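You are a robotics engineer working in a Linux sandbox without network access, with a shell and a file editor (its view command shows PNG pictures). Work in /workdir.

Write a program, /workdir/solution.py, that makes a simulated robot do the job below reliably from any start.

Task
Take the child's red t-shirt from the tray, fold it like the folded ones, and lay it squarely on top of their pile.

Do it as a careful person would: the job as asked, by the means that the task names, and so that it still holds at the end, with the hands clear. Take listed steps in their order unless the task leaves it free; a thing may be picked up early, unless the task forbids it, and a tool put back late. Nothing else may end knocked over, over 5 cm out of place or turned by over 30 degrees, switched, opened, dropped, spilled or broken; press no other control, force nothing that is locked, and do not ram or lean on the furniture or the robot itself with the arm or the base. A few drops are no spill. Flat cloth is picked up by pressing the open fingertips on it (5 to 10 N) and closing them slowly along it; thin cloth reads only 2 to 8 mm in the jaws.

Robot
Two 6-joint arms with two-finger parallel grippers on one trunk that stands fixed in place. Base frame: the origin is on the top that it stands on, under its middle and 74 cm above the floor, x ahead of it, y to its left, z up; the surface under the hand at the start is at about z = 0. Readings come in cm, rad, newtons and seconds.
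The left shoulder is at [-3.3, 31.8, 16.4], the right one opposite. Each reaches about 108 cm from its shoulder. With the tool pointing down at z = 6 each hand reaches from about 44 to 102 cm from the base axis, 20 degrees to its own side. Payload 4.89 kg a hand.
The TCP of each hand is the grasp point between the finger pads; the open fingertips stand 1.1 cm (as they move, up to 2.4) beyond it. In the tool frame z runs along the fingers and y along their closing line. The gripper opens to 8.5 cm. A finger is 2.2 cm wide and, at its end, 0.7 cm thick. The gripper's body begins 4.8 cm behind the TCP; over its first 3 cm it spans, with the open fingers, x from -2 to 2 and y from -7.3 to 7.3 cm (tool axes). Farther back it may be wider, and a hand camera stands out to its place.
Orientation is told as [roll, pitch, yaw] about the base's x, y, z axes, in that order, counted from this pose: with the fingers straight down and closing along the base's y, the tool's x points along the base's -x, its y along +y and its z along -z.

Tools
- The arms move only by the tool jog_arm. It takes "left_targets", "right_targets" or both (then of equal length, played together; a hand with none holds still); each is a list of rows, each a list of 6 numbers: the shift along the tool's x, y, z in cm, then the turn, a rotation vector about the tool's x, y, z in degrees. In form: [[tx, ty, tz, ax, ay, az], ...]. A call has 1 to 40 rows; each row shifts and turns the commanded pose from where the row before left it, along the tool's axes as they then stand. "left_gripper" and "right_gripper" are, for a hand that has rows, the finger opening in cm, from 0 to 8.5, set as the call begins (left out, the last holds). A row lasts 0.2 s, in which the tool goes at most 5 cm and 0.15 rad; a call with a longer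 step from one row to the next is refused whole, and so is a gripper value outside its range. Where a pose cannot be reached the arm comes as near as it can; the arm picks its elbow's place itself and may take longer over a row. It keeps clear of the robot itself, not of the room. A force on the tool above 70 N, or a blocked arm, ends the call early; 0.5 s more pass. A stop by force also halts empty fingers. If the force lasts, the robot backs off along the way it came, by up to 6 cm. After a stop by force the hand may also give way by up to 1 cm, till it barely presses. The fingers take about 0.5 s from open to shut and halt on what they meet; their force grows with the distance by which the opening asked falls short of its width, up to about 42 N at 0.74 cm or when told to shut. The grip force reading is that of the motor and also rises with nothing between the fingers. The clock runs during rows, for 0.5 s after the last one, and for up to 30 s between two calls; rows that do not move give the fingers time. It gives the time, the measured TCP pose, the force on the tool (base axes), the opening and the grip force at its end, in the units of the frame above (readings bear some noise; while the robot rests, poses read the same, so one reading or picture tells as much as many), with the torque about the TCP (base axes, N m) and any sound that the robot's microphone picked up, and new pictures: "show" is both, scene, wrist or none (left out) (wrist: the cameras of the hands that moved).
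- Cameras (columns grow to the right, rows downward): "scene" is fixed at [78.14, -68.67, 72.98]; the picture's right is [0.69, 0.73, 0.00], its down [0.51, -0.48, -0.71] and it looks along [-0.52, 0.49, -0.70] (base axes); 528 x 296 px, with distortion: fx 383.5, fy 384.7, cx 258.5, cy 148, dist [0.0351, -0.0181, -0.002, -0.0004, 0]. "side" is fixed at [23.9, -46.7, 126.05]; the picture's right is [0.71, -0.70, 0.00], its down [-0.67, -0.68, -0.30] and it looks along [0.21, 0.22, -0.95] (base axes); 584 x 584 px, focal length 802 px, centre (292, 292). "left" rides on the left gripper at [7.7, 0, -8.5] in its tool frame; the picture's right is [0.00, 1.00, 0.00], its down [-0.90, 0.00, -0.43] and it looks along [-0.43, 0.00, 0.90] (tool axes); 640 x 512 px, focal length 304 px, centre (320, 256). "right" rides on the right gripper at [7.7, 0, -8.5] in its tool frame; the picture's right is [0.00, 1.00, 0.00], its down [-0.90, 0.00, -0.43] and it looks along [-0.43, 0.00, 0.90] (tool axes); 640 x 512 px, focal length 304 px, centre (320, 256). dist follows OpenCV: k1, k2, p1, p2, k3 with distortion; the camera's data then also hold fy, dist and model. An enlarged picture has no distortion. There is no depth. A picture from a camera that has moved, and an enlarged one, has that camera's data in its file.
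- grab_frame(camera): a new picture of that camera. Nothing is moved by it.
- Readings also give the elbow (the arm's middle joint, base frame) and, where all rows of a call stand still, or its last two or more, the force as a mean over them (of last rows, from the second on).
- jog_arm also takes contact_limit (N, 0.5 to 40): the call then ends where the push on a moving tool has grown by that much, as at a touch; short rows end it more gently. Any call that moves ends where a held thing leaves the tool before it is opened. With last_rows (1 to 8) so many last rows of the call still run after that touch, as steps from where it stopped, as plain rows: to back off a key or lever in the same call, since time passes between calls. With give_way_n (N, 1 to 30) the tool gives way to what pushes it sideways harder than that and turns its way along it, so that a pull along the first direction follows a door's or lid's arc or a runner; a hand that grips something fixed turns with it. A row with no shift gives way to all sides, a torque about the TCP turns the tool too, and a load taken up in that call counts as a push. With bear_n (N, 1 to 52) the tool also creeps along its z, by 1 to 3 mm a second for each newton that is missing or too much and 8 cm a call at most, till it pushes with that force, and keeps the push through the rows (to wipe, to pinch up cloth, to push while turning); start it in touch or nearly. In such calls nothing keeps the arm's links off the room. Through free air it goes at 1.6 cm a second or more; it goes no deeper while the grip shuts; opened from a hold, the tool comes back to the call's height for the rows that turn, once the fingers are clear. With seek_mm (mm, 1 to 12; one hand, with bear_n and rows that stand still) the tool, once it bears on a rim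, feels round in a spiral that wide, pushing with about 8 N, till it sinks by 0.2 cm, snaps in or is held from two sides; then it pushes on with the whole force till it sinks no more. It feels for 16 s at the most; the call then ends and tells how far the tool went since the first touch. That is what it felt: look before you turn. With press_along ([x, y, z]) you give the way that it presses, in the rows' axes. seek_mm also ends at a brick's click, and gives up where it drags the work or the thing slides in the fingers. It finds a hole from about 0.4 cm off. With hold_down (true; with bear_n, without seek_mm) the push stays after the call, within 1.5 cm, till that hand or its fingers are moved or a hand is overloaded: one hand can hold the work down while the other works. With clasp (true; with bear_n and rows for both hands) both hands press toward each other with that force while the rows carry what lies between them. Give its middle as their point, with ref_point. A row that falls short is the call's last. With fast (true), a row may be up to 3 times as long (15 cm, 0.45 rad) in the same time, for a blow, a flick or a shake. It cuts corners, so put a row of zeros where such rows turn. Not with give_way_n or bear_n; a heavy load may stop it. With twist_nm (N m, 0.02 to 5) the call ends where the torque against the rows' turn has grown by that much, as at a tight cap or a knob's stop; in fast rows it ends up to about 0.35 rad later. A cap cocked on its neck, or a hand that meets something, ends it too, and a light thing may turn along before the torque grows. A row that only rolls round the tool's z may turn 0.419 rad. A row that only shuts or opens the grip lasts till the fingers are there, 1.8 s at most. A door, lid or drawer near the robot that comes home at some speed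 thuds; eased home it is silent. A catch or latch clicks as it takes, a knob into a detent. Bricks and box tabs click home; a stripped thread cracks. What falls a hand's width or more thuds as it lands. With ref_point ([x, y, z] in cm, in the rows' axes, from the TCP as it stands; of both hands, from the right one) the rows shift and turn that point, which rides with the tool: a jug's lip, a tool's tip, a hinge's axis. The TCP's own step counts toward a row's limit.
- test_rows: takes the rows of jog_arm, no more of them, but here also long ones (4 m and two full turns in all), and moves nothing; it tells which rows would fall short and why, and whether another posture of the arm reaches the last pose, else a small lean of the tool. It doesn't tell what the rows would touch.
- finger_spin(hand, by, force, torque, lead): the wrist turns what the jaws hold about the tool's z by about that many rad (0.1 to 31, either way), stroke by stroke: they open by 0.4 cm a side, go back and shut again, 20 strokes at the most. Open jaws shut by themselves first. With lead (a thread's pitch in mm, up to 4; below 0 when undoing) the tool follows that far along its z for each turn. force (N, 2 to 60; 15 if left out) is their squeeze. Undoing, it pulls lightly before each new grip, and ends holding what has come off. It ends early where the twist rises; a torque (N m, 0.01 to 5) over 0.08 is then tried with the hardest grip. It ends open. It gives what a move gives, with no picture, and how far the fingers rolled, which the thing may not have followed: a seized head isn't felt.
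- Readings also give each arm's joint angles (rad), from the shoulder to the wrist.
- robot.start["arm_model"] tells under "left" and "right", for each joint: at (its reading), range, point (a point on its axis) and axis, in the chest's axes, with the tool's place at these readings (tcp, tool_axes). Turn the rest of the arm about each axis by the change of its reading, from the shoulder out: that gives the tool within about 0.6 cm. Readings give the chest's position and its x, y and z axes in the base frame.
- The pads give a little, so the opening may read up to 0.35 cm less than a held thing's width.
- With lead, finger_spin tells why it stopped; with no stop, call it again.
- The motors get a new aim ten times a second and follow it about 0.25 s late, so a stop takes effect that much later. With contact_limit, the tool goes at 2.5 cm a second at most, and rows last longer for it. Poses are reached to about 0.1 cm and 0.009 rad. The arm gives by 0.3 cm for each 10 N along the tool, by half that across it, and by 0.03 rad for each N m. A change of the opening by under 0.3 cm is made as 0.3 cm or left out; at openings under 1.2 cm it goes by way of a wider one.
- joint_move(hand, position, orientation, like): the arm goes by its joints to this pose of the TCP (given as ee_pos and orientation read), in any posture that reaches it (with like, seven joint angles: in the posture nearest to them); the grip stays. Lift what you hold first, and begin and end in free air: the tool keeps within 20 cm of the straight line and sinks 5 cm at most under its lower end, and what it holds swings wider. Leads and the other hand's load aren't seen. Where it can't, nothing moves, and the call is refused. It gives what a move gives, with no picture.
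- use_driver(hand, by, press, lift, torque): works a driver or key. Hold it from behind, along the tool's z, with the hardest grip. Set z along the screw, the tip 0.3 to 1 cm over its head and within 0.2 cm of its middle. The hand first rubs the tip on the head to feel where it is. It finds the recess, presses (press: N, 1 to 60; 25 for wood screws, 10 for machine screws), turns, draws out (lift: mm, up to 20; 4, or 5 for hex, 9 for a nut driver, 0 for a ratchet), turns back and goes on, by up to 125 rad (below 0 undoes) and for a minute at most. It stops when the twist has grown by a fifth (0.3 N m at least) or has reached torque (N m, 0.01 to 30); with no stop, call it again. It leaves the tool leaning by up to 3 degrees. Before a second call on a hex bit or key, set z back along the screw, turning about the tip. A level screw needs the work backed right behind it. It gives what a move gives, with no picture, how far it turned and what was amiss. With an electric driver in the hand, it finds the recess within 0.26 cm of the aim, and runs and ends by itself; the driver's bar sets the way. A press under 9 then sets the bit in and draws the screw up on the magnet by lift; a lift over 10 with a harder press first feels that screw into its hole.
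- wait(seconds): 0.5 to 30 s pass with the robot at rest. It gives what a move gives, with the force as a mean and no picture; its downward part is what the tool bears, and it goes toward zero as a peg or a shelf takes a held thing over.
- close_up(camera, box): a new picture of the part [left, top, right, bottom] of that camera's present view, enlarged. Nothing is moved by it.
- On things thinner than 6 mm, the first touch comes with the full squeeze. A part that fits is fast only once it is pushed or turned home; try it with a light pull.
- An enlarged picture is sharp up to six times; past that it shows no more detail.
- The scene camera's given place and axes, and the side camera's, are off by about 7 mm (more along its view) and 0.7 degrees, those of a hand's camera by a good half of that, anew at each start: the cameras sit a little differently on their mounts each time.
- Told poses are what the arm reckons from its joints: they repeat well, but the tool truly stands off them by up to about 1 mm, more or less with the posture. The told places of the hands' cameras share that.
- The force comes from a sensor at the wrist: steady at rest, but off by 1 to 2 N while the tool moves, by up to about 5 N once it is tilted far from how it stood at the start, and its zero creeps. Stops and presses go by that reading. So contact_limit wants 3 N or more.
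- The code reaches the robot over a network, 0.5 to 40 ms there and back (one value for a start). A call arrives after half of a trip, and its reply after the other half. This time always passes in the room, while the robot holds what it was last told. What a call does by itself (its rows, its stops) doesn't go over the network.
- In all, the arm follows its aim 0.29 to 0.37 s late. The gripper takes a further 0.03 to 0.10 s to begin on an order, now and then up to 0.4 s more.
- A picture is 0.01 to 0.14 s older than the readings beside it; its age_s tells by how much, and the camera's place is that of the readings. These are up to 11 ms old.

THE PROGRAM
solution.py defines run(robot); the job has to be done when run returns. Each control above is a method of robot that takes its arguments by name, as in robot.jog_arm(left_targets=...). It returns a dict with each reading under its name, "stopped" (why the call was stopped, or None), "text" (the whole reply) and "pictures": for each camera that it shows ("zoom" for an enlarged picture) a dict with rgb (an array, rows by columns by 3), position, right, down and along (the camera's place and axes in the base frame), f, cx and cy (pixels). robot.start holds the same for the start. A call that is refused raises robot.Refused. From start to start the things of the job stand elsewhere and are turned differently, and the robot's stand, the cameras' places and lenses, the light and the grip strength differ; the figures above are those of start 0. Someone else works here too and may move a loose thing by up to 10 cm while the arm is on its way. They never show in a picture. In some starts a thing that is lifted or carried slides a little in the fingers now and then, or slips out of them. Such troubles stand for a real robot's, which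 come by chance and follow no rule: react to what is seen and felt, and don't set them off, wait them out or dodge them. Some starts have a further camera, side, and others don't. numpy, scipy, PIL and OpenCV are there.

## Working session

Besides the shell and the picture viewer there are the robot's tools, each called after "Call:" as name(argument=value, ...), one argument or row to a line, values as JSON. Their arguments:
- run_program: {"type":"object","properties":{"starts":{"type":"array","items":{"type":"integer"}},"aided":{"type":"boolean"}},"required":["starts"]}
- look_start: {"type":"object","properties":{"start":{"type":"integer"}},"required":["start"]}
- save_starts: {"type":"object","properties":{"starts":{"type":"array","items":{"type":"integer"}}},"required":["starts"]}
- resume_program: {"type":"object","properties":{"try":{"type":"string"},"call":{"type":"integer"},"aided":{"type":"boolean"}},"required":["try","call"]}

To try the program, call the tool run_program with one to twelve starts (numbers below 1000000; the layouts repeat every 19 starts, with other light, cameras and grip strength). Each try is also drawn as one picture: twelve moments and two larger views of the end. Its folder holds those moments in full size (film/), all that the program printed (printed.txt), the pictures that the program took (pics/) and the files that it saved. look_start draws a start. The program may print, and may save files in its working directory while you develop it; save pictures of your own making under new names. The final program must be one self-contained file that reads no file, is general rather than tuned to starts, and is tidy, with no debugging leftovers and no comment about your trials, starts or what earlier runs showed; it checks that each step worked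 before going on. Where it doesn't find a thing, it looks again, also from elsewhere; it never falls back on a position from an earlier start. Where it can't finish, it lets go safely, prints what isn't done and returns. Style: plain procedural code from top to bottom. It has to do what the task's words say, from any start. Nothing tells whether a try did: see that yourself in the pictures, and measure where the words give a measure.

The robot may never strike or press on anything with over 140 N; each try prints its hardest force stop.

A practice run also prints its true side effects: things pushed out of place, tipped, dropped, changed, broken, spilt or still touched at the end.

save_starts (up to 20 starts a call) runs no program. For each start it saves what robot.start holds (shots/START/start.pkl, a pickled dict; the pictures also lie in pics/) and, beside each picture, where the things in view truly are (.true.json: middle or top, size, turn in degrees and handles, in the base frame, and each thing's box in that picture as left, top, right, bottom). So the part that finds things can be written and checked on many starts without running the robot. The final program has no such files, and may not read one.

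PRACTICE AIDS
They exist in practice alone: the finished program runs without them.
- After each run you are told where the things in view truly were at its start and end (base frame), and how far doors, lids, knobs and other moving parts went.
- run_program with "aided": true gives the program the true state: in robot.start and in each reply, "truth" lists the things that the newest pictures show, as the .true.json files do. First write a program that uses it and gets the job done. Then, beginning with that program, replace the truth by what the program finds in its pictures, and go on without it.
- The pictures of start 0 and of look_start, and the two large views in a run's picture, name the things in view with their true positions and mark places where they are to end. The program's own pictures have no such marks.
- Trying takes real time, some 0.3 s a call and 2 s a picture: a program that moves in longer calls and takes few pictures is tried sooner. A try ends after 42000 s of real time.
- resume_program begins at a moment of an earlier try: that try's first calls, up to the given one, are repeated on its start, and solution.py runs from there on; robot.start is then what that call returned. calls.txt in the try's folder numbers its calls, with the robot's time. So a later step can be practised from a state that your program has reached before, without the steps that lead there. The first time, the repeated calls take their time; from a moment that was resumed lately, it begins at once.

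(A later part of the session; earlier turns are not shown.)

```bash
cd /workdir/dev; cat p4_plan.py
```

```text
# ---------------------------------------------------------------- planning

def map_reach(hand):
    """What it costs the hand, in leaning and crowding, to have its fingertips at each place and level."""
    tips = np.stack([raised(square(0, REACH_HALF, REACH_CELL), z) for z in REACH_LEVELS], 2)
    costs = np.full(tips.shape[:-1], 60.0)
    for notches, bearing in [(0, 0)] + list(itertools.product(range(1, 6), np.arange(12) * np.pi / 6)):
        axes = leaning(bearing, 0, notches * NOTCH, 0)
        lean_cost = np.where(tips[..., 2] < 5, 2 if notches < 3 else 4, 0.5) * notches ** 2
        q = joints_for(hand, tips - FINGERTIP * axes[:, 2], axes) * [1, 1, 1, 1, 1, 0]
        open_cells = np.isfinite(q).all(-1) & (lean_cost < costs)
        cost = lean_cost[open_cells] + crowding(clearance(hand, q[open_cells], PARKED))
        costs[open_cells] = np.minimum(costs[open_cells], cost)
    return costs


def reach_cost(hand, tips):
    cells = (tips - [-REACH_HALF, -REACH_HALF, REACH_LEVELS[0]]) / [REACH_CELL, REACH_CELL, np.diff(REACH_LEVELS)[0]]
    return ndimage.map_coordinates(world["reach"][hand], np.moveaxis(cells, -1, 0), order=1, mode="nearest")


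def level_line(first, second):
    """The line between two places on the table, as a capsule."""
    first, second = np.broadcast_arrays(raised(first[..., None, :2], 0), raised(second[..., None, :2], 0.01))
    return first, second, np.zeros(1)


def tangle_cost(left, right):
    """What it costs that the arms come near each other, or cross, with the hands at these places."""
    return 0.08 * np.clip(20 - gap(level_line(SHOULDER["left"], left), level_line(SHOULDER["right"], right)), 0, None) ** 2


def pair_cost(left, right):
    return reach_cost("left", left) + reach_cost("right", right) + tangle_cost(left, right)


def snag_cost(first, second, margin=8):
    """What it costs that cloth hanging between two places comes near the mast or an arm's foot."""
    feet = np.array([[0, 0, 0], *(SHOULDER[hand] * [1, 1, 0] for hand in HANDS)])
    room = gap(level_line(first, second), (feet, feet - [[9, 0, 0], [1, 0, 0], [1, 0, 0]], np.array([2, 8, 8])))
    return 0.1 * np.clip(margin - room, 0, None) ** 2 + 100 * (room < 0)


def table_depth(places):
    """How far the places are inside the part of the table that the robot and the tray leave free."""
    depths = [depth_in(world["table"], places), length(places) - 7]
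    depths += [length(places - SHOULDER[hand][:2]) - 9 for hand in HANDS]
    if world["tray"]:
        depths.append(-depth_in(world["tray"], places))
    return np.min(depths, 0)


def free_depth(places):
    """How far the places are inside the bare part of the table."""
    return np.minimum(table_depth(places), -depth_in(world["pile"], places) - BOARD_MARGIN)


def stroke_lines(kind, span, sense):
    """The ways of the two hands' fingertips through a stroke. Sense 1 has the left hand on the stroke's left."""
    corners = np.insert(STROKES[kind]["way"] + [(-1.5, 2), (0, 1)], 1, 1, axis=1)
    line = subdivide(corners, np.ceil(length(np.diff(corners, axis=0)) / 4.5))
    return np.array([line * [1, side * span / 2, 1] for side in (sense, -sense)])


def best_sites(kind, span, sense):
    """Frames in which a stroke could end, each with its cost, the best first.

    Two hands cannot carry the bundle past the mast, so the shirt had better lie on the pile's side of that.
    """
    stroke, lines = STROKES[kind], stroke_lines(kind, span, sense)
    middles = square(0, REACH_HALF, 2.0).reshape(-1, 2)
    middles = middles[free_depth(middles) > 0]
    alongs = np.tile(direction(np.radians(np.arange(0, 360, 5))), (len(middles), 1))
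    middles, cost = middles.repeat(72, 0), np.zeros(len(alongs))

    def placed(along, left, z=0.5):
        return raised(middles + along * alongs + left * leftward(alongs), z)

    if kind != "relay":
        cost += 40 * ((placed(-12, 0)[:, 0] - BASE_LINE) * (world["pile"]["middle"][0] - BASE_LINE) < 0)
    outline = subdivide(stroke["body"], np.ceil(length(np.diff(stroke["body"], axis=0)) / 4))
    inner = outline[1::3] * (1, 0.3)
    for (along, left), side in itertools.product(np.r_[outline, inner], (1, -1)):
        depth = free_depth(placed(along, side * left)[:, :2])
        cost += 0.02 * np.clip(5 - depth, 0, None) ** 2 + (4 if kind == "hem" else 1.5) * np.clip(1 - depth, 0, None) ** 2
        middles, alongs, cost = middles[cost < 60], alongs[cost < 60], cost[cost < 60]
    for left, right in np.moveaxis(lines, 1, 0)[::-3]:
        left, right = placed(*left), placed(*right)
        cost += 0.3 * (reach_cost("left", left) + reach_cost("right", right)) + 0.5 * snag_cost(left, right)
        cost += tangle_cost(left, right)
        middles, alongs, cost = middles[cost < 60], alongs[cost < 60], cost[cost < 60]
    for (along, left), side in itertools.product(stroke["sleeves"], (1, -1)):
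        cost += 0.5 * np.clip(3 - free_depth(placed(along, side * left)[:, :2]), 0, None) ** 2
    for (along, left), side in itertools.product(stroke["either"], (1, -1)):
        cost += np.minimum(*(reach_cost(hand, placed(along, side * left)) for hand in HANDS))
    for along, left in stroke["both"]:
        left, right = placed(along, sense * left), placed(along, -sense * left)
        cost += pair_cost(left, right) + sum(0.5 * np.clip(4 - free_depth(grip[:, :2]), 0, None) ** 2 for grip in (left, right))
    sites = []
    while len(sites) < stroke["choices"] and cost.size and cost.min() < 80:
        best = cost.argmin()
        sites.append((cost[best], frame(middles[best], alongs[best])))
        cost[length(middles - middles[best]) + 25 * length(alongs - alongs[best]) < 7] = np.inf
    return sites


def arcs(offsets, start, end, count):
    """The best curved ways between two places, with their costs, for hands that keep these offsets from them.

    An arm cannot sweep past the mast on the far side of it.
    """
    share = np.linspace(0, 1, count)[:, None]
    bends = square(0, 42, 7).reshape(-1, 1, 2)
    ways = (1 - share) * start[:2] + share * end[:2] + 2 * share * (1 - share) * bends
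    ways = raised(ways, np.interp(np.arange(count), [0, min(7, count - 1)], [start[2], end[2]]))
    costs = sum(0.4 * reach_cost(hand, ways + offset).sum(1) for hand, offset in offsets.items())
    costs += 0.002 * length(bends[:, 0]) ** 2
    for hand in offsets:
        beyond = np.where(MIRROR[hand] * ways[..., 1] > 0, ways[..., 0] - BASE_LINE, -10)
        costs += 100 * ((beyond.max(1) > 0) & (beyond.min(1) < -25))
    best = np.argsort(costs)[:20]
    return ways[best], costs[best]


def carry_route(starts, ends, span):
    """The ways of both hands that carry the shirt between them, and their cost."""
    count = max(int(length(ends - starts).max() / 3.8) + 3, 8)
    (left, left_cost), (right, right_cost) = (arcs({hand: 0}, *way, count) for hand, *way in zip(HANDS, starts, ends))
    left, right = np.broadcast_arrays(left[:, None], right)
    costs = snag_cost(left, right) + 0.3 * tangle_cost(left, right) + np.clip(length(left - right) - span, 0, None) ** 2
    costs = costs.sum(-1) + left_cost[:, None] + right_cost
    best = np.unravel_index(costs.argmin(), costs.shape)
    return np.array([left[best], right[best]]), costs[best] + 0.1 * count


def postures(hand, tips, closings, aheads, stiffness):
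    """The joint angles and their costs for every orientation of the tool at every place of a path.

    The orientations are a grid: jaws this way round or that, and notches of leaning across and along
    the closing line and of twist. Each place has a stiffness against each of the three kinds of notch.
    """
    flip, side, ahead, twist = np.meshgrid([1, -1], np.arange(-5, 6), np.arange(-5, 6), np.arange(-6, 7), indexing="ij")
    for tip, closing, wanted, stiff in zip(tips, closings, aheads, stiffness):
        axes = leaning(closing + (flip < 0) * np.pi, side * NOTCH, flip * wanted + ahead * NOTCH, twist * NOTCH)
        q = joints_for(hand, tip - FINGERTIP * axes[..., 2], axes)
        cost = stiff[0] * side ** 2.0 + stiff[1] * ahead ** 2 + stiff[2] * twist ** 2
        usable = (cost < 30) & (np.abs(q[..., 5]) < 2.6) & np.isfinite(q).all(-1)
        cost[usable] += crowding(clearance(hand, q[usable]))
        yield q, np.where(usable & (cost < 100), cost, np.inf)


def cheapest_way(hand, grid, other_way):
    """The cheapest sequence of postures in which the orientation changes by a notch at most, and its cost.

    The shoulder cannot turn through straight behind, so all postures keep to one side of that.
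    """
    totals, toll = [], 0.3
    pan_side = np.sign(np.nansum([q[..., 0].flat[cost.argmin()] for q, cost in grid]))
    for (q, cost), other_q in zip(grid, other_way):
        before = totals[-1] if totals else np.zeros(cost.shape)
        for axis in (1, 2, 3):
            before = np.minimum(before, ndimage.minimum_filter1d(before, 3, axis, mode="nearest") + toll)
        total = np.where(pan_side * q[..., 0] > -2.4, before + cost, np.inf)
        usable = np.isfinite(total)
        if not usable.any():
            return np.inf, None
        if other_q is not None:
            arm = pick(links(hand, q[usable]), slice(2, None))
            total[usable] += crowding(gap(arm, links(OTHER[hand], other_q)) - KEEP_OFF)
        totals.append(total)
    cells = np.moveaxis(np.indices(totals[0].shape), 0, -1)
    tolls, way = 0, []
    for total, (q, _) in zip(totals[::-1], grid[::-1]):
        cell = np.unravel_index((total + tolls).argmin(), total.shape)
        way.insert(0, q[cell])
        steps = np.abs(cells - cell)
        tolls = np.where((steps.max(-1) > 1) | (steps[..., 0] > 0), np.inf, toll * steps.sum(-1))
    return totals[-1].min(), np.array(way)


def plan(paths):
    """The cost and the joint angles for the hands along their paths; None if there are none. An idle arm is parked."""
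    grids = {hand: list(postures(hand, *path)) for hand, path in paths.items()}
    ways = {hand: itertools.repeat(None if hand in paths else PARKED) for hand in HANDS}
    costs = {}
    for hand in list(paths) * len(paths):
        costs[hand], ways[hand] = cheapest_way(hand, grids[hand], ways[OTHER[hand]])
        if ways[hand] is None:
            return np.inf, None
    for hand in paths:
        other_way = ways[OTHER[hand]] if OTHER[hand] in paths else PARKED
        if clearance(hand, ways[hand], other_way).min() < 0 or np.abs(np.diff(ways[hand], axis=0)).max() > 1.2:
            return np.inf, None
    return sum(costs.values()), {hand: ways[hand] for hand in paths}


def stiffness_along(count, air, end):
    """Stiff at the pinch, where both fingertips must touch, and as given in the air and at the end."""
    stiffness = np.tile(np.array(air, float), (count, 1))
    stiffness[:PINCH + 2] = [0.3, 0.5, 0.3]
    stiffness[PINCH - 1:PINCH + 1] = [3.5, 99, 4]
    stiffness[-3:] = end
    return stiffness


def plan_stroke(kind, tips, pinch=True):
    """The cost and the joint angles for both hands along the ways of their fingertips, which may begin with a pinch."""
    count = tips.shape[1]
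    closings = np.unwrap(heading(tips[0] - tips[1])) + (0 if kind == "hem" else np.pi / 2)
    stiffness = stiffness_along(count + (0 if pinch else PINCH + 2), [0.08, 0.08, 0.02], [0.4, 0.4, 0.6 if kind == "hem" else 0.03])
    return plan({hand: (way, closings, np.zeros(count), stiffness[-count:]) for hand, way in zip(HANDS, tips)})


def sites_for(kind, sense):
    """The sites at which the arms can make a kind of stroke, with their costs, the best first.

    They are worked out once. A site for the hem also bears the cost of folding the shirt there.
    """
    if (kind, sense) not in world["sites"]:
        lines, sites = stroke_lines(kind, STROKES[kind]["span"], sense), []
        for cost, site in best_sites(kind, STROKES[kind]["span"], sense):
            if kind != "relay":
                cost += 0.2 * plan_stroke(kind, raised(from_frame(site, lines[..., :2]), lines[..., 2]), False)[0]
            if cost < DEAD_END:
                sites.append((cost + (folding_cost(site) if kind == "hem" else 0), site))
        world["sites"][kind, sense] = sorted(sites, key=lambda site: site[0])
    return world["sites"][kind, sense]


def pass_options(kind, grips, span, side=0, count=None):
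    """The ways of both hands' fingertips from the grips through a stroke, with cost and site, the best first.

    The first grip is to end on the stroke's left (side 1), on its right (-1) or on either (0).
    So many of the best sites are tried.
    """
    heights = APPROACH + (4.5, 9, 13.5)
    lifts = np.array([raised(np.tile(grip, (len(heights), 1)), heights) for grip in grips])
    options = []
    for sense, order in [(sense, order) for sense in (1, -1) for order in (1, -1) if side in (0, sense * order)]:
        starts, lines = lifts[::order], stroke_lines(kind, span, sense)
        pinch_cost = tangle_cost(*starts[:, 0]) + sum(reach_cost(*task)[PINCH] for task in zip(HANDS, starts))
        for cost, site in sites_for(kind, sense)[:count] if pinch_cost < 60 else ():
            strokes = raised(from_frame(site, lines[..., :2]), lines[..., 2])
            route, route_cost = carry_route(starts[:, -1], strokes[:, 0], span)
            if pinch_cost + route_cost < 80:
                tips = np.concatenate([starts, route[:, 1:-1], strokes], 1)
                options.append((cost + pinch_cost + route_cost, tips, dict(site, kind=kind, side=sense * order, order=order)))
    return sorted(options, key=lambda option: option[0])


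def onward_options(option, side):
    """The options for the pass that has to follow on this one."""
    _, tips, site = option
    if site["kind"] == "relay":
        return pass_options("sleeves", tips[::site["order"], -1, :2], STROKES["sleeves"]["span"], side, 3)
    (along, left), = STROKES["sleeves"]["both"]
    return pass_options("hem", from_frame(site, [(along, -left), (along, left)]), STROKES["hem"]["span"], 1, 5)


def follow_option(option):
    """The cost and the joint angles with which the arms follow an option; None for these if they cannot."""
    rough_cost, tips, site = option
    cost, ways = plan_stroke(site["kind"], tips)
    print("   option", round(rough_cost, 1), site["kind"], site["side"] * site["order"], site["middle"], round(np.degrees(heading(site["along"]))), "dp", round(cost, 1))  # DEV
    return (rough_cost + 0.5 * cost, ways) if cost < 200 else (np.inf, None)


def best_pass(options, side, look_ahead=True):
    """The cost, the joint angles and the site of the option that the arms can best follow and go on from."""
    ranked = []
    for option in options:
        onward = onward_options(option, side) if look_ahead and option[2]["kind"] != "hem" else None
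        ranked.append((option[0] + (0 if onward is None else onward[0][0] if onward else DEAD_END), option, onward))
    best = np.inf, None, None
    for rough_cost, option, onward in sorted(ranked, key=lambda entry: entry[0])[:40]:
        if best[0] < rough_cost + 5:
            break
        cost, ways = follow_option(option)
        if onward is not None:
            hopeful = cost + rough_cost - option[0] < best[0]
            cost += min(best_pass(onward[:3], side, False)[0], DEAD_END) if hopeful else DEAD_END
        best = min(best, (cost, ways, option[2]), key=lambda choice: choice[0])
    return best


def plan_pass(kind, grips, span, side):
    """Joint angles for both hands to pinch the grips, carry the shirt and lay it down, and the site.

    Where the mast stands between the shirt and all good sites, the plan is for a relay instead: the
    shirt is put down where the hands can take hold of it by its sleeves anew and go on.
    """
    cost, ways, site = best_pass(pass_options(kind, grips, span, side), side)
    if cost > DEAD_END and kind == "sleeves":
        relay = best_pass(pass_options("relay", grips, span), side)
        cost, ways, site = relay if relay[0] < DEAD_END or ways is None else (cost, ways, site)
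    if ways is None:
        raise Setback("the hands have no way to spread the shirt from where it lies")
    print("   planned", round(cost, 1))  # DEV
    return ways, site


def plan_course(courses, half):
    """The cost and the joint angles for the best of these courses of the fingertips.

    Both hands go this far to the course's sides, or else one keeps to it, by preference one that is out.
    """
    teams = [dict(zip(HANDS, (side, -side))) for side in (half, -half)] if half else [{hand: 0} for hand in HANDS]
    choices = [(np.inf, None)]
    for team, course in itertools.product(teams, courses):
        tips, closings, *rest = course(team)
        across = raised(leftward(direction(closings)), 0)
        paths = {hand: (tips + offset * across, closings, *rest) for hand, offset in team.items()}
        crossed = half and tangle_cost(paths["left"][0], paths["right"][0]).max() > 30
        if not crossed and all(reach_cost(hand, path[0]).max() < 55 for hand, path in paths.items()):
            cost, ways = plan(paths)
            choices.append((cost + 3 * sum(np.allclose(joints(hand), PARKED, atol=0.05) for hand in team), ways))
    return min(choices, key=lambda choice: choice[0])


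def plan_fold(grip, goal, end_height, half=0):
    """Joint angles to pinch the grip and take it over to the goal in an arch, with the fingers trailing."""
    reach = length(goal - grip)
    angles = np.linspace(0, np.pi, max(8, int(reach / 3)))[1:]
    shares = (1 - np.cos(angles)) / 2
    arch = raised(grip + shares[:, None] * (goal - grip), 0.3 + (end_height - 0.3) * shares + 0.41 * reach * np.sin(angles))
    tips = np.concatenate([raised(np.tile(grip, (PINCH + 1, 1)), APPROACH), arch])
    aheads = np.r_[np.zeros(PINCH + 1), -0.6 * angles / np.pi]
    course = tips, np.full(len(tips), heading(goal - grip)), aheads, stiffness_along(len(tips), [0.6, 0.2, 1.5], [1, 0.5, 3])
    return plan_course([lambda hands: course], half)


def moved(box, local):
    return frame(from_frame(box, local), box["along"], box["size"])


def plan_carry(bundle, pile):
    """Joint angles for both hands to peel the bundle up by its fold, turn it and lay it on the pile, collar first."""
    source, target = moved(bundle, (bundle["size"][0] / 2 - CARRY_INSET, 0)), moved(pile, (bundle["size"][0] / 2 - CARRY_LEAD, 0))
    heights = np.linspace(0.8, LAY[0, 1], 9)
    peel = raised(from_frame(source, np.outer(np.minimum(0.7 * (heights - 0.8), 12), (-1, 0))), heights)
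    lift = np.r_[peel[0] + np.outer(APPROACH, UP), peel[1:]]
    lay = raised(from_frame(target, LAY * (1, 0)), LAY[:, 1])
    first = heading(source["along"])
    shortest = angle_between(source, target)

    def course(team, turn):
        count = int(max(length(lay[0] - lift[-1]) / 3.8, abs(turn) / 0.2)) + 3
        turns = first + turn * np.linspace(0, 1, count)
        ways, costs = arcs({hand: side * raised(leftward(direction(turns)), 0) for hand, side in team.items()}, lift[-1], lay[0], count)
        route = ways[(costs + snag_cost(ways, ways, 16).sum(1)).argmin()]
        tips = np.concatenate([lift, route[1:-1], lay])
        closings = np.r_[np.full(len(lift), first), turns[1:-1], np.full(len(lay), first + turn)]
        stiffness = stiffness_along(len(tips), [0.3, 0.15, 0.4], [1, 0.3, 3])
        return tips, closings, np.zeros(len(tips)), stiffness

    turns = [turn for turn in (shortest, shortest - np.copysign(2 * np.pi, shortest)) if abs(turn) < 4]
    return plan_course([functools.partial(course, turn=turn) for turn in turns], bundle["size"][1] / 2 - 1.8)


def swung(pile, shifts, turns, share, local):
    """Where a place on the pile is after this share of a slide, which is a steady turn about a fixed point."""
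    reach = share * np.sinc(share * turns / (2 * np.pi)) / np.sinc(turns / (2 * np.pi))
    middles = pile["middle"] @ (1, 1j) + shifts @ (1, 1j) * reach * np.exp(0.5j * turns * (share - 1))
    places = middles + complex(*local) * np.exp(1j * (heading(pile["along"]) + turns * share))
    return np.stack([places.real, places.imag], -1)


def trailed(board, corner, path):
    """The frames that the board goes through as this corner is dragged along a path; the far corner trails."""
    frames = [board]
    for place in path[1:]:
        along = direction(heading(place - from_frame(frames[-1], -corner)) - heading(corner))
        frames.append(frame(place - corner @ [along, leftward(along)], along, BOARD))
    return frames


def misfit(first, second):
    """About how far apart the same points of two boards are."""
    return np.hypot(length(first["middle"] - second["middle"]), 14 * angle_between(first, second))


def board_room(places, bundle):
    """How far the places are from the table's edge, the robot and the tray, and from the bundle if that is there."""
    return np.minimum(table_depth(places), -depth_in(bundle, places) - 3 if bundle else np.inf)


def plan_drag(board, goal, bundle, misses):
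    """Joint angles for a hand to drag a corner of the board toward the goal, the board's frames on the way, and the corner.

    The shut fingers lean outward, clear of the shirts, and press with their lower edge. Corners at
    which they have missed before are less welcome. Gives None if no stroke brings the board nearer.
    """
    shift, turn = goal["middle"] - board["middle"], angle_between(board, goal)
    shares = np.linspace(0, 1, int(length(shift) / 3 + abs(turn) / 0.16) + 3)
    flip, lean, bearing, lag = (grid.reshape(-1, 1) for grid in np.meshgrid(
        [1, -1], np.arange(2, 5) * NOTCH, np.arange(-5, 6) * NOTCH, [0, 0.5, 1]))
    best = 0.4, None
    for corner in RIM[np.abs(RIM).min(1) > 0.49] * (BOARD - 2 * BOARD_INSET):
        path = swung(board, shift, turn, shares, corner)
        frames = trailed(board, corner, path)
        rooms = np.array([board_room(from_frame(each, RIM * BOARD), bundle) for each in frames])
        gains = misfit(board, goal) - np.array([misfit(each, goal) for each in frames])
        gains[np.cumsum((rooms < np.minimum(rooms[0], 0) - 1).any(1)) > 0] = 0
        gains *= 0.5 ** sum(length(miss - path[0]) < 5 for miss in misses)
        turns = np.unwrap([angle_between(board, each) for each in frames])
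        aside = bearing - lag * turns
        axes = leaning(heading(corner @ board["axes"]) + turns + aside + flip * np.pi / 2, flip * lean, 0, 0)
        tcp = raised(path, BOARD_HEIGHT) - FINGERTIP * axes[..., 2] + flip[..., None] * FINGER_WIDTH / 2 * axes[..., 0]
        tcp = np.concatenate([tcp[:, :1] + UP - np.outer((15, 10, 5, 0), (1, 1, 1)) * axes[:, :1, :, 2], tcp], 1)
        axes = np.concatenate([axes[:, :1].repeat(PINCH, 1), axes], 1)
        for hand in HANDS:
            q = joints_for(hand, tcp, axes)
            room = np.where(np.abs(np.diff(q, axis=1, prepend=q[:, :1])).max(-1) < 0.5, clearance(hand, q, PARKED), -1)
            room = np.minimum.accumulate(room, 1)[:, PINCH:]
            doubts = 0.03 * crowding(room) + 0.3 * lag * np.abs(turns) + 0.1 * (lean - 0.7) ** 2
            doubts += 0.06 * np.maximum.accumulate(aside ** 2, 1) + 9 * np.cumsum(np.abs(aside) > 1.6, 1)
            scores = gains * np.clip(1 - doubts, 0, 1) * (room > 0.8)
            option, end = np.unravel_index(scores.argmax(), scores.shape)
            if scores.max() > best[0]:
                best = scores.max(), ({hand: q[option, :PINCH + end + 1]}, frames[:end + 1], path[0])
                note = hand, corner, "lean %d bearing %d lag %.1f flip %d share %.2f room %.1f" % (np.degrees(lean[option, 0]), np.degrees(bearing[option, 0]), lag[option, 0], flip[option, 0], shares[end], room[option, end])  # DEV
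    print("      drag", *(note if best[1] else ()))  # DEV
    return best[1]


def board_sites(bundle, pile):
    """Frames to which the pile can be slid on its board so that both hands reach it, with their costs, the best first."""
    turns = np.radians(np.arange(-130, 131, 10))
    shifts = square(0, 48, 2.0).reshape(-1, 2).repeat(len(turns), 0)
    turns = np.resize(turns, len(shifts))
    cost = 0.2 * length(shifts) + 6 * np.abs(turns)
    corners = raised(from_frame(bundle, [[(9, 7.5)], [(9, -7.5)]]), 0.5)
    side = 7.5 if pair_cost(*corners) < pair_cost(*corners[::-1]) else -7.5
    for along, z in LAY[[1, 4, -1]]:
        cost += pair_cost(*(raised(swung(pile, shifts, turns, 1, (along + 9, left)), z) for left in (side, -side)))
    for local in RIM * (pile["size"] + 2 * BOARD_MARGIN):
        shifts, turns, cost = shifts[cost < 90], turns[cost < 90], cost[cost < 90]
        room = board_room(swung(pile, shifts, turns, np.linspace(0, 1, 9)[:, None], local), bundle)
        cost[(room < np.minimum(room[0], 0) - 0.5).any(0)] = np.inf
    sites = []
    while len(sites) < 4 and cost.size and cost.min() < 90:
        best = cost.argmin()
        along = direction(heading(pile["along"]) + turns[best])
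        sites.append((cost[best], frame(pile["middle"] + shifts[best], along, pile["size"])))
        cost[length(shifts - shifts[best]) + 20 * np.abs(turns - turns[best]) < 7] = np.inf
    return sites


def plan_delivery(bundle, pile):
    """The cost of getting the bundle onto the pile, and the frame in which the pile must stand for that."""
    best = plan_carry(bundle, pile)[0], pile
    for rough_cost, goal in board_sites(bundle, pile) if best[0] > 70 else ():
        if rough_cost + 25 < best[0]:
            cost = rough_cost + plan_carry(bundle, goal)[0]
            best = min(best, (cost, goal), key=lambda choice: choice[0])
    return best


def folding_cost(site):
    """What the folds and the carry to the pile cost over the usual, if the shirt's hem is laid down at this site."""
    moves = [[(v, side * u), (v, side * (18 - u))] for v, u in ((-30, 20), (-1, 15)) for side in (1, -1)]
    costs = [plan_fold(*from_frame(site, move), 1.5)[0] for move in moves]
    costs.append(plan_fold(*from_frame(site, [(-39, 0), (2, 0)]), 2.4, 7.5)[0] - 10)
    costs.append(plan_delivery(frame(from_frame(site, (-7, 0)), -site["along"], FOLDED), world["pile"])[0] - 10)
    print("      folding", np.round(costs, 1))  # DEV
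    return sum(0.3 * cost + 0.008 * cost ** 2 for cost in np.clip(costs, 0, 150))
```

```bash
cd /workdir/dev; cat p5_steps.py
```

```text
# ---------------------------------------------------------------- seeing where things are

def survey():
    """Look round for the table, first ahead and then behind. Gives the places of the shirt and the pile."""
    views = [look(disc(np.array([42, -32]), 34))]
    for middle in np.array([(42, 32), (-36, 36), (-30, -10), (-36, -45), (70, 0)]):
        views.append(look(disc(middle, 34)))
        world["table"] = find_table(views)
        red, yellow = find_patch(views, "red", 2), find_patch(views, "yellow", PILE_HEIGHT)
        if yellow is None and "pile" in world:
            yellow = world["pile"]["middle"]
        if red is not None and yellow is not None and (len(views) > 3 or min(red[0], yellow[0]) > 10):
            return red, yellow
    raise Setback("the shirt or the pile is not to be found")


def see_pile(seed):
    """Note where the pile is now."""
    eyes = []
    for _ in range(3):
        view = look(disc(seed, 20), eyes)
        pile = find_pile(view)
        print("   pile", pile and (pile["middle"].round(1), pile["size"], round(np.degrees(heading(pile["along"])), 1)))  # DEV
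        if pile and np.abs(pile["size"] - FOLDED).max() < 2:
            world["pile"] = pile
            return
        eyes.append(view["eye"])
        seed = find_patch([view], "yellow", PILE_HEIGHT)
        seed = survey()[1] if seed is None else seed
    raise Setback("the pile is not to be seen as a whole")


def see_board(guesses):
    """Note where the pile's board is now. It should lie about one of these frames."""
    eyes = []
    for likely in guesses * 2:
        view = look(disc(likely["middle"], 21), eyes)
        fit, board = max((find_board(view, guess) for guess in guesses), key=lambda found: found[0])
        if fit > 0.42:
            world["board"] = board
            return
        eyes.append(view["eye"])
    raise Setback("the pile's board is not to be seen")


def see_shirt(places, z=0.5):
    """The shirt, which should lie about these places. It is looked at from elsewhere till all of it shows."""
    eyes, best = [], None
    for _ in range(4):
        view = look(places, eyes)
        shirt = find_shirt(view, z)
        if shirt is None:
            places = disc(survey()[0], 25)
            continue
        if best is None or shirt["clear"].mean() > best["clear"].mean():
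            best = dict(shirt, view=view)
        if best["clear"].mean() > 0.98 - 0.05 * len(eyes):
            return best
        eyes.append(view["eye"])
        places = surroundings(shirt, 4)
    raise Setback("the shirt is not to be seen as a whole")


def surroundings(shirt, margin):
    """Some places round the shirt, and its middle."""
    ring = [extreme(shirt["outline"], out) + margin * out for out in direction(np.arange(20) * np.pi / 10)]
    return np.array(ring + [shirt["cells"].mean(0)])


def unmoved(hand, shirt, place):
    """Whether the hand's camera shows the shirt's outline round this place as it was."""
    now = find_shirt(take_picture(hand), shirt["z"])
    near = now and now["outline"][now["clear"] & (length(now["outline"] - place) < 12)]
    if near is None or len(near) < 20:
        return False
    print("   hover", hand, len(near), np.percentile(cKDTree(shirt["outline"]).query(near)[0], [25, 50, 75]).round(1))  # DEV
    return np.median(cKDTree(shirt["outline"]).query(near)[0]) < 1.3


# ---------------------------------------------------------------- handling cloth

def opening(hand):
    return world["reading"][hand + "_opening"]


def holding(hands):
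    return all(opening(hand) > 0.05 for hand in hands)


def let_go(hands, grip):
    """Open the jaws this far and draw the hands back from the cloth."""
    stay(hands, 1, grip)
    world["trail"], paths = {hand: [] for hand in hands}, {}
    for hand in hands:
        tcp, axes = pose(hand)
        drifts = square(0, 6, 2.0).reshape(-1, 2)
        goals = tcp + 3 * UP - 8 * axes[:, 2] + raised(drifts, 0) if tcp[2] < 25 else tcp + raised(drifts, 0)
        ways = joints_for(hand, tcp + np.linspace(0.25, 1, 4)[:, None, None] * (goals - tcp), axes)
        costs = crowding(clearance(hand, ways, joints(OTHER[hand]))).sum(0) + 0.5 * length(drifts) ** 2
        paths[hand] = [(goals[costs.argmin()], axes)]
    haul(paths, 3)
    world["trail"] = {}


def clear_grip(grip, inward):
    """The grip, moved inward on the cloth till the fingers keep off the tray's rim, the board and the table's edge."""
    places = grip + np.arange(0, 5.1, 0.5)[:, None] * unit(inward)
    room = np.maximum(free_depth(places), depth_in(world["tray"], places) - 1 if world["tray"] else -np.inf)
    return places[np.minimum(room, 3).argmax()]


def pinch(ways, shirt, grip):
    """Bring the hands down at the start of their ways and pinch up the cloth. Tells whether all of them hold it."""
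    travel({hand: ways[hand][0] if hand in ways else PARKED for hand in HANDS})
    if not any(unmoved(hand, shirt, tool_pose(hand, way[PINCH])[0][:2]) for hand, way in ways.items()):
        print("The shirt is not where it was.")
        return False
    follow(poses(ways, slice(1, PINCH)), 4.2, grip)
    for hand, path in poses(ways, slice(PINCH, PINCH + 1)).items():
        follow({hand: path}, contact_limit=5)
    stay(ways, 2, bear_n=6)
    stay(ways, 1, 0, bear_n=6)
    world["trail"] = {hand: [pose(hand)] for hand in ways}
    print("   pinch", [(hand, opening(hand), np.round(pose(hand)[0], 1).tolist(), round(np.degrees(np.arccos(min(1, -pose(hand)[1][2, 2]))))) for hand in ways])  # DEV
    if holding(ways):
        return True
    print("The pinch missed the cloth.")
    let_go(ways, grip)
    return False


def haul(paths, step):
    """Move hands that hold cloth. If it leaves one of them, they go on, so that the rest of it is put down."""
    while any(paths.values()):
        try:
            follow(paths, step)
        except Setback:
            if "left the tool" not in (world["reading"]["stopped"] or ""):
                raise
            print("The cloth slipped from a hand.")
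        finally:
            offsets = sum(length(np.array([tcp for tcp, _ in path]) - pose(hand)[0]) for hand, path in paths.items())
            done = offsets.argmin() + 1
            for hand, path in paths.items():
                world["trail"][hand] += path[:done]
        paths = {hand: path[done:] for hand, path in paths.items()}


def put_back():
    """Take whatever the hands hold back the way that it came, and let go of it there."""
    if world["trail"]:
        with contextlib.suppress(Setback, world["robot"].Refused):
            follow({hand: [(tcp + UP, axes) for tcp, axes in path[::-1]] for hand, path in world["trail"].items()}, 3)
    with contextlib.suppress(Setback, world["robot"].Refused):
        let_go(HANDS, 4)


def haul_apart(ways, step):
    """Haul the shirt with both hands, which part by degrees and no farther than the cloth between them lets them."""
    (left, left_axes), (right, right_axes) = (tool_pose(hand, ways[hand][PINCH + 1:]) for hand in HANDS)
    apart = left - right + FINGERTIP * (left_axes - right_axes)[..., 2]
    allowed, first = length(apart[0]), 0
    while first < len(apart):
        pull = np.subtract(world["reading"]["right_force"], world["reading"]["left_force"]) / 2
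        taut = first > 0 and dot(pull, unit(apart[first - 1])) > 9
        print("   apart", round(allowed, 1), dot(pull, unit(apart[first - 1])).round(1))  # DEV
        allowed += -2.5 if taut else 3.5
        wider = np.flatnonzero(length(apart[first:]) > allowed)
        part = slice(first, len(apart) if taut or not wider.size else first + wider[0] + 1)
        excess = unit(apart) * np.clip(length(apart) - allowed, 0, None)[:, None] / 2
        haul({"left": list(zip(left - excess, left_axes))[part],
              "right": list(zip(right + excess, right_axes))[part]}, step)
        first = part.stop


# ---------------------------------------------------------------- the job

def make_pass(shirt, kind, grips, side):
    """Take the shirt up by two places and lay it down in a stroke. Gives it anew, and the site if it was moved."""
    if world["tray"] is None or depth_in(world["tray"], shirt["cells"].mean(0)) < 5:
        grips = np.array([clear_grip(grip, shirt["cells"].mean(0) - grip) for grip in grips])
    span = length(grips[0] - grips[1]) + 1 if kind == "hem" else STROKES[kind]["span"]
    ways, site = plan_pass(kind, grips, span, side)
    print("pass", kind, side, grips.round(1).tolist(), site["kind"], site["side"] * site["order"], site["middle"], round(np.degrees(heading(site["along"]))))  # DEV
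    if not pinch(ways, shirt, 4):
        return see_shirt(surroundings(shirt, 6), shirt["z"]), None
    haul_apart(ways, 4.6)
    held = holding(HANDS)
    let_go(HANDS, 3)
    covered = np.array(STROKES[site["kind"]]["body"] + STROKES[site["kind"]]["sleeves"] + [(0, span / 2 + 2)])
    return see_shirt(from_frame(site, np.r_[covered, covered * (1, -1)])), dict(site, held=held)


def spread_shirt(shirt):
    """Lay the shirt flat on its face. Gives the shirt and the frame of its body.

    Hanging by its sleeves shakes it out and settles which face is up; a stroke by the hem then smooths it.
    """
    last, side, hem_passes = None, 1, 0
    for _ in range(10):
        body = find_body(shirt)
        if body and lies_flat(shirt, body, 0.5 * max(hem_passes - 1, 0)):
            if not shows_front(shirt, body):
                return shirt, body
            outline = to_frame(body, shirt["outline"])
            kind, side = "sleeves", -1
            grips = from_frame(body, [side_grip(outline, -1, "sleeve"), side_grip(outline, 1, "sleeve")])
        elif last and last["kind"] == "relay":
            kind, grips = "sleeves", far_ends(shirt, last["side"] * leftward(last["along"]))
        elif last and last["kind"] == "sleeves" or body and hem_passes < 3:
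            kind, side = "hem", 1
            grips = hem_corners(shirt, -last["along"] if last and last["kind"] == "sleeves" else body["along"])
        else:
            kind, side = "sleeves", 1
            grips = np.array(sorted(far_ends(shirt), key=lambda end: length(end - SHOULDER["left"][:2])))
        shirt, site = make_pass(shirt, kind, grips, side)
        if site:
            last = site if site["held"] else None
            hem_passes = hem_passes + 1 if kind == "hem" else 0
    raise Setback("the shirt would not lie flat")


def fold(shirt, grip, goal, end_height, allowance):
    """Pinch the shirt at the grip and lay that place on the goal.

    A thick pinch has used up cloth, so the way is shortened by the allowance for each cm in the jaws.
    """
    cost, ways = plan_fold(grip, goal, end_height)
    if ways is None:
        raise Setback("neither hand has a way for the next fold")
    print("fold", grip.round(1), goal.round(1), list(ways), round(cost, 1))  # DEV
    if pinch(ways, shirt, 4):
        (hand, path), = poses(ways, slice(PINCH + 1, None)).items()
        extra = allowance * (0.28 - min(opening(hand), 0.5)) * unit(goal - grip)
        haul({hand: [(tcp + raised(extra * share, 0), axes)
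                     for (tcp, axes), share in zip(path, np.linspace(0, 1, len(path)))]}, 3)
        let_go(ways, 2.5)


def side_grip(outline, side, part):
    """The place just inside a sleeve's end or a corner of the hem, in the frame of the body."""
    outline = outline[side * outline[:, 1] > 0]
    if part == "hem":
        v = extreme(outline, (1, side))[0] - 2.5
        return np.array([v, outline[np.abs(outline[:, 0] - v) < 0.5, 1].mean() - 0.9 * side])
    outline = outline[outline[:, 0] < 21]
    end = extreme(outline, (0, side))
    return end + 1.8 * unit(outline[length(outline - end) < 4.5].mean(0) - end)


def fold_sides(shirt, body):
    """Fold each side in, its sleeve first, to the width of the pile. Gives the shirt and the frame of its body."""
    half = world["pile"]["size"][1] / 2
    flat = to_frame(body, shirt["outline"])
    for side, part in itertools.product((1, -1), ("sleeve", "hem")):
        v, u = to_frame(body, shirt["outline"]).T
        near = v > 30 if part == "hem" else v < 18
        wanted = half if part == "hem" else half - 0.7
        lack = np.clip(wanted - np.percentile(u[near & (u > half / 2)], 60), -2, 2) if side < 0 else 0
        crease = half + (0.2 if part == "hem" else 0) + lack / 2
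        v, u = side_grip(flat, side, part)
        goal = from_frame(body, (v - 1.5 * (part == "hem"), 2 * side * crease - u))
        for _ in range(3):
            outline = to_frame(body, shirt["outline"])
            end = from_frame(body, side_grip(outline, side, part))
            grip = clear_grip(end, goal - end)
            fold(shirt, grip, goal + end - grip, *((1.2, 0) if part == "hem" else (1.8, 13)))
            shirt = see_shirt(surroundings(shirt, 2))
            local, body = to_frame(body, goal), track(body, outline[side * outline[:, 1] < 3], shirt["outline"])
            goal = from_frame(body, local)
            v, u = to_frame(body, shirt["outline"]).T
            print("   sides", side, part, round(crease, 1), widths(body, shirt))  # DEV
            if (side * u[v > 30 if part == "hem" else v < 18]).max() < half + 2.5:
                break
        else:
            raise Setback(f"a {part} would not stay folded in")
    return shirt, body


def see_bundle(places, along, z):
    """The folded shirt about these places, with its box, which points about this way."""
    shirt = see_shirt(places, z)
    box = turned(shirt_box(shirt), along)
    v = to_frame(box, shirt["outline"])[:, 0]
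    fold = box["size"][0] / 2
    shirt["box"] = frame(from_frame(box, ((v.min() + fold) / 2, 0)), box["along"], (fold - v.min(), box["size"][1]))
    print("   box", shirt["box"]["size"], widths(shirt["box"], shirt))  # DEV
    return shirt


def fold_collar_over(shirt):
    """Take both shoulders over to the hem. Gives the shirt; its box points from the collar to the fold."""
    for _ in range(3):
        strip = shirt["box"]
        v, u = to_frame(strip, shirt["outline"]).T
        top = u[v < v.min() + 5]
        middle, half = (top.min() + top.max()) / 2, np.ptp(top) / 2 - 1.5
        grip = max(v[np.abs(u - middle - side * half) < 0.6].min() for side in (1, -1)) + 1.2
        crease = v.min() + world["pile"]["size"][0] + 0.2
        cost, ways = plan_fold(*from_frame(strip, [(grip, middle), (2 * crease - grip, 0)]), 2.4, half)
        if ways is None:
            raise Setback("the hands have no way to fold the collar over")
        print("   collar", round(half, 1), round(cost, 1))  # DEV
        if pinch(ways, shirt, 4.5):
            haul(poses(ways, slice(PINCH + 1, None)), 3)
            let_go(HANDS, 4)
            return see_bundle(surroundings(shirt, 2), -strip["along"], 1.2)
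        shirt = see_bundle(surroundings(shirt, 6), strip["along"], 0.5)
    raise Setback("the shoulders could not be pinched")


def drag(ways):
    """Press the shut fingers on the board and take them along their way. Tells whether they met the board."""
    (hand, path), = poses(ways).items()
    travel({hand: ways[hand][0], OTHER[hand]: PARKED})
    follow({hand: path[1:PINCH]}, 4, 0)
    (tcp, axes), stroke = path[PINCH], path[PINCH + 1:]
    follow({hand: [(tcp - 0.6 * UP, axes)]}, contact_limit=4)
    stay([hand], 2, bear_n=BOARD_PRESS, press_along=(-axes[2]).tolist())
    rise = pose(hand)[0][2] - tcp[2]
    print("   press", hand, (pose(hand)[0] - tcp).round(2), world["reading"][hand + "_force"])  # DEV
    if abs(rise) < 0.5:
        follow({hand: [(tcp + rise * UP, axes) for tcp, axes in stroke]}, 2, bear_n=BOARD_PRESS, press_along=(-axes[2]).tolist())
        print("   slid", (pose(hand)[0] - stroke[-1][0]).round(2), world["reading"][hand + "_force"])  # DEV
    let_go([hand], 0)
    return abs(rise) < 0.5


def slide_board(goal, bundle=None):
    """Drag the pile's board to the goal, stroke by stroke, keeping it off the bundle."""
    misses = []
    for _ in range(12):
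        board = world["board"]
        print("   slide", (goal["middle"] - board["middle"]).round(1), np.degrees(angle_between(board, goal)).round(1))  # DEV
        stroke = misfit(board, goal) > 2.2 and plan_drag(board, goal, bundle, misses)
        if not stroke:
            break
        ways, frames, place = stroke
        see_board([frames[-1], frames[len(frames) // 2], board] if drag(ways) else [board])
        print("      expected", frames[-1]["middle"].round(1), np.degrees(heading(frames[-1]["along"])).round(1))  # DEV
        if misfit(world["board"], board) < 0.3 * misfit(frames[-1], board):
            misses.append(place)
    if misfit(world["board"], goal) > 4.5:
        raise Setback("the pile's board would not slide to its place")


def put_on_pile(shirt):
    """Take the bundle up by the corners of its fold and lay it on the pile. Gives it anew."""
    for _ in range(3):
        pile, box = world["pile"], shirt["box"]
        cost, ways = plan_carry(box, pile)
        if ways is None:
            raise Setback("the hands have no way to the pile")
        print("carry", round(cost, 1), box["size"].round(1))  # DEV
        if pinch(ways, shirt, 5):
            haul(poses(ways, slice(PINCH + 1, 1 - len(LAY))), 2.5)
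            [take_picture(hand) for hand in HANDS]  # DEV
            haul(poses(ways, slice(1 - len(LAY), None)), 2.5)
            follow({hand: [(pose(hand)[0] + raised(2 * pile["along"], 0), pose(hand)[1])] for hand in HANDS}, 1.2, grip=5)
            let_go(HANDS, 5)
            return see_bundle(disc(pile["middle"], 20), pile["along"], PILE_HEIGHT + 1.2)
        shirt = see_bundle(surroundings(shirt, 6), box["along"], 1.2)
    raise Setback("the bundle could not be pinched")


def do_job():
    red, yellow = survey()
    see_pile(yellow)
    shirt = see_shirt(disc(red, 20), 1.0)
    world["tray"] = find_tray(shirt["view"], shirt["cells"].mean(0))
    world["sites"] = {}
    shirt, body = spread_shirt(shirt)
    shirt, body = fold_sides(shirt, body)
    shirt["box"] = turned(shirt_box(shirt), body["along"])
    shirt = fold_collar_over(shirt)
    see_pile(world["pile"]["middle"])
    goal = plan_delivery(shirt["box"], world["pile"])[1]
    if goal is not world["pile"]:
        see_board([world["pile"]])
        world["home"] = world["board"]
        slide_board(goal, shirt["box"])
        see_pile(world["board"]["middle"])
    shirt = put_on_pile(shirt)
    print("   result", widths(world["pile"], shirt))  # DEV
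    if world["home"]:
        slide_board(world["home"])


def run(robot):
    dev_start(robot)  # DEV
    world.update(robot=robot, reading=robot.start, reach={hand: map_reach(hand) for hand in HANDS},
                 offsets=dict.fromkeys(HANDS, np.zeros(3)), trail={}, home=None)
    try:
        for hand in HANDS:
            calibrate(hand)
        do_job()
    except (Setback, robot.Refused) as setback:
        put_back()
        print(f"The shirt is not folded on the pile: {setback}.")
```

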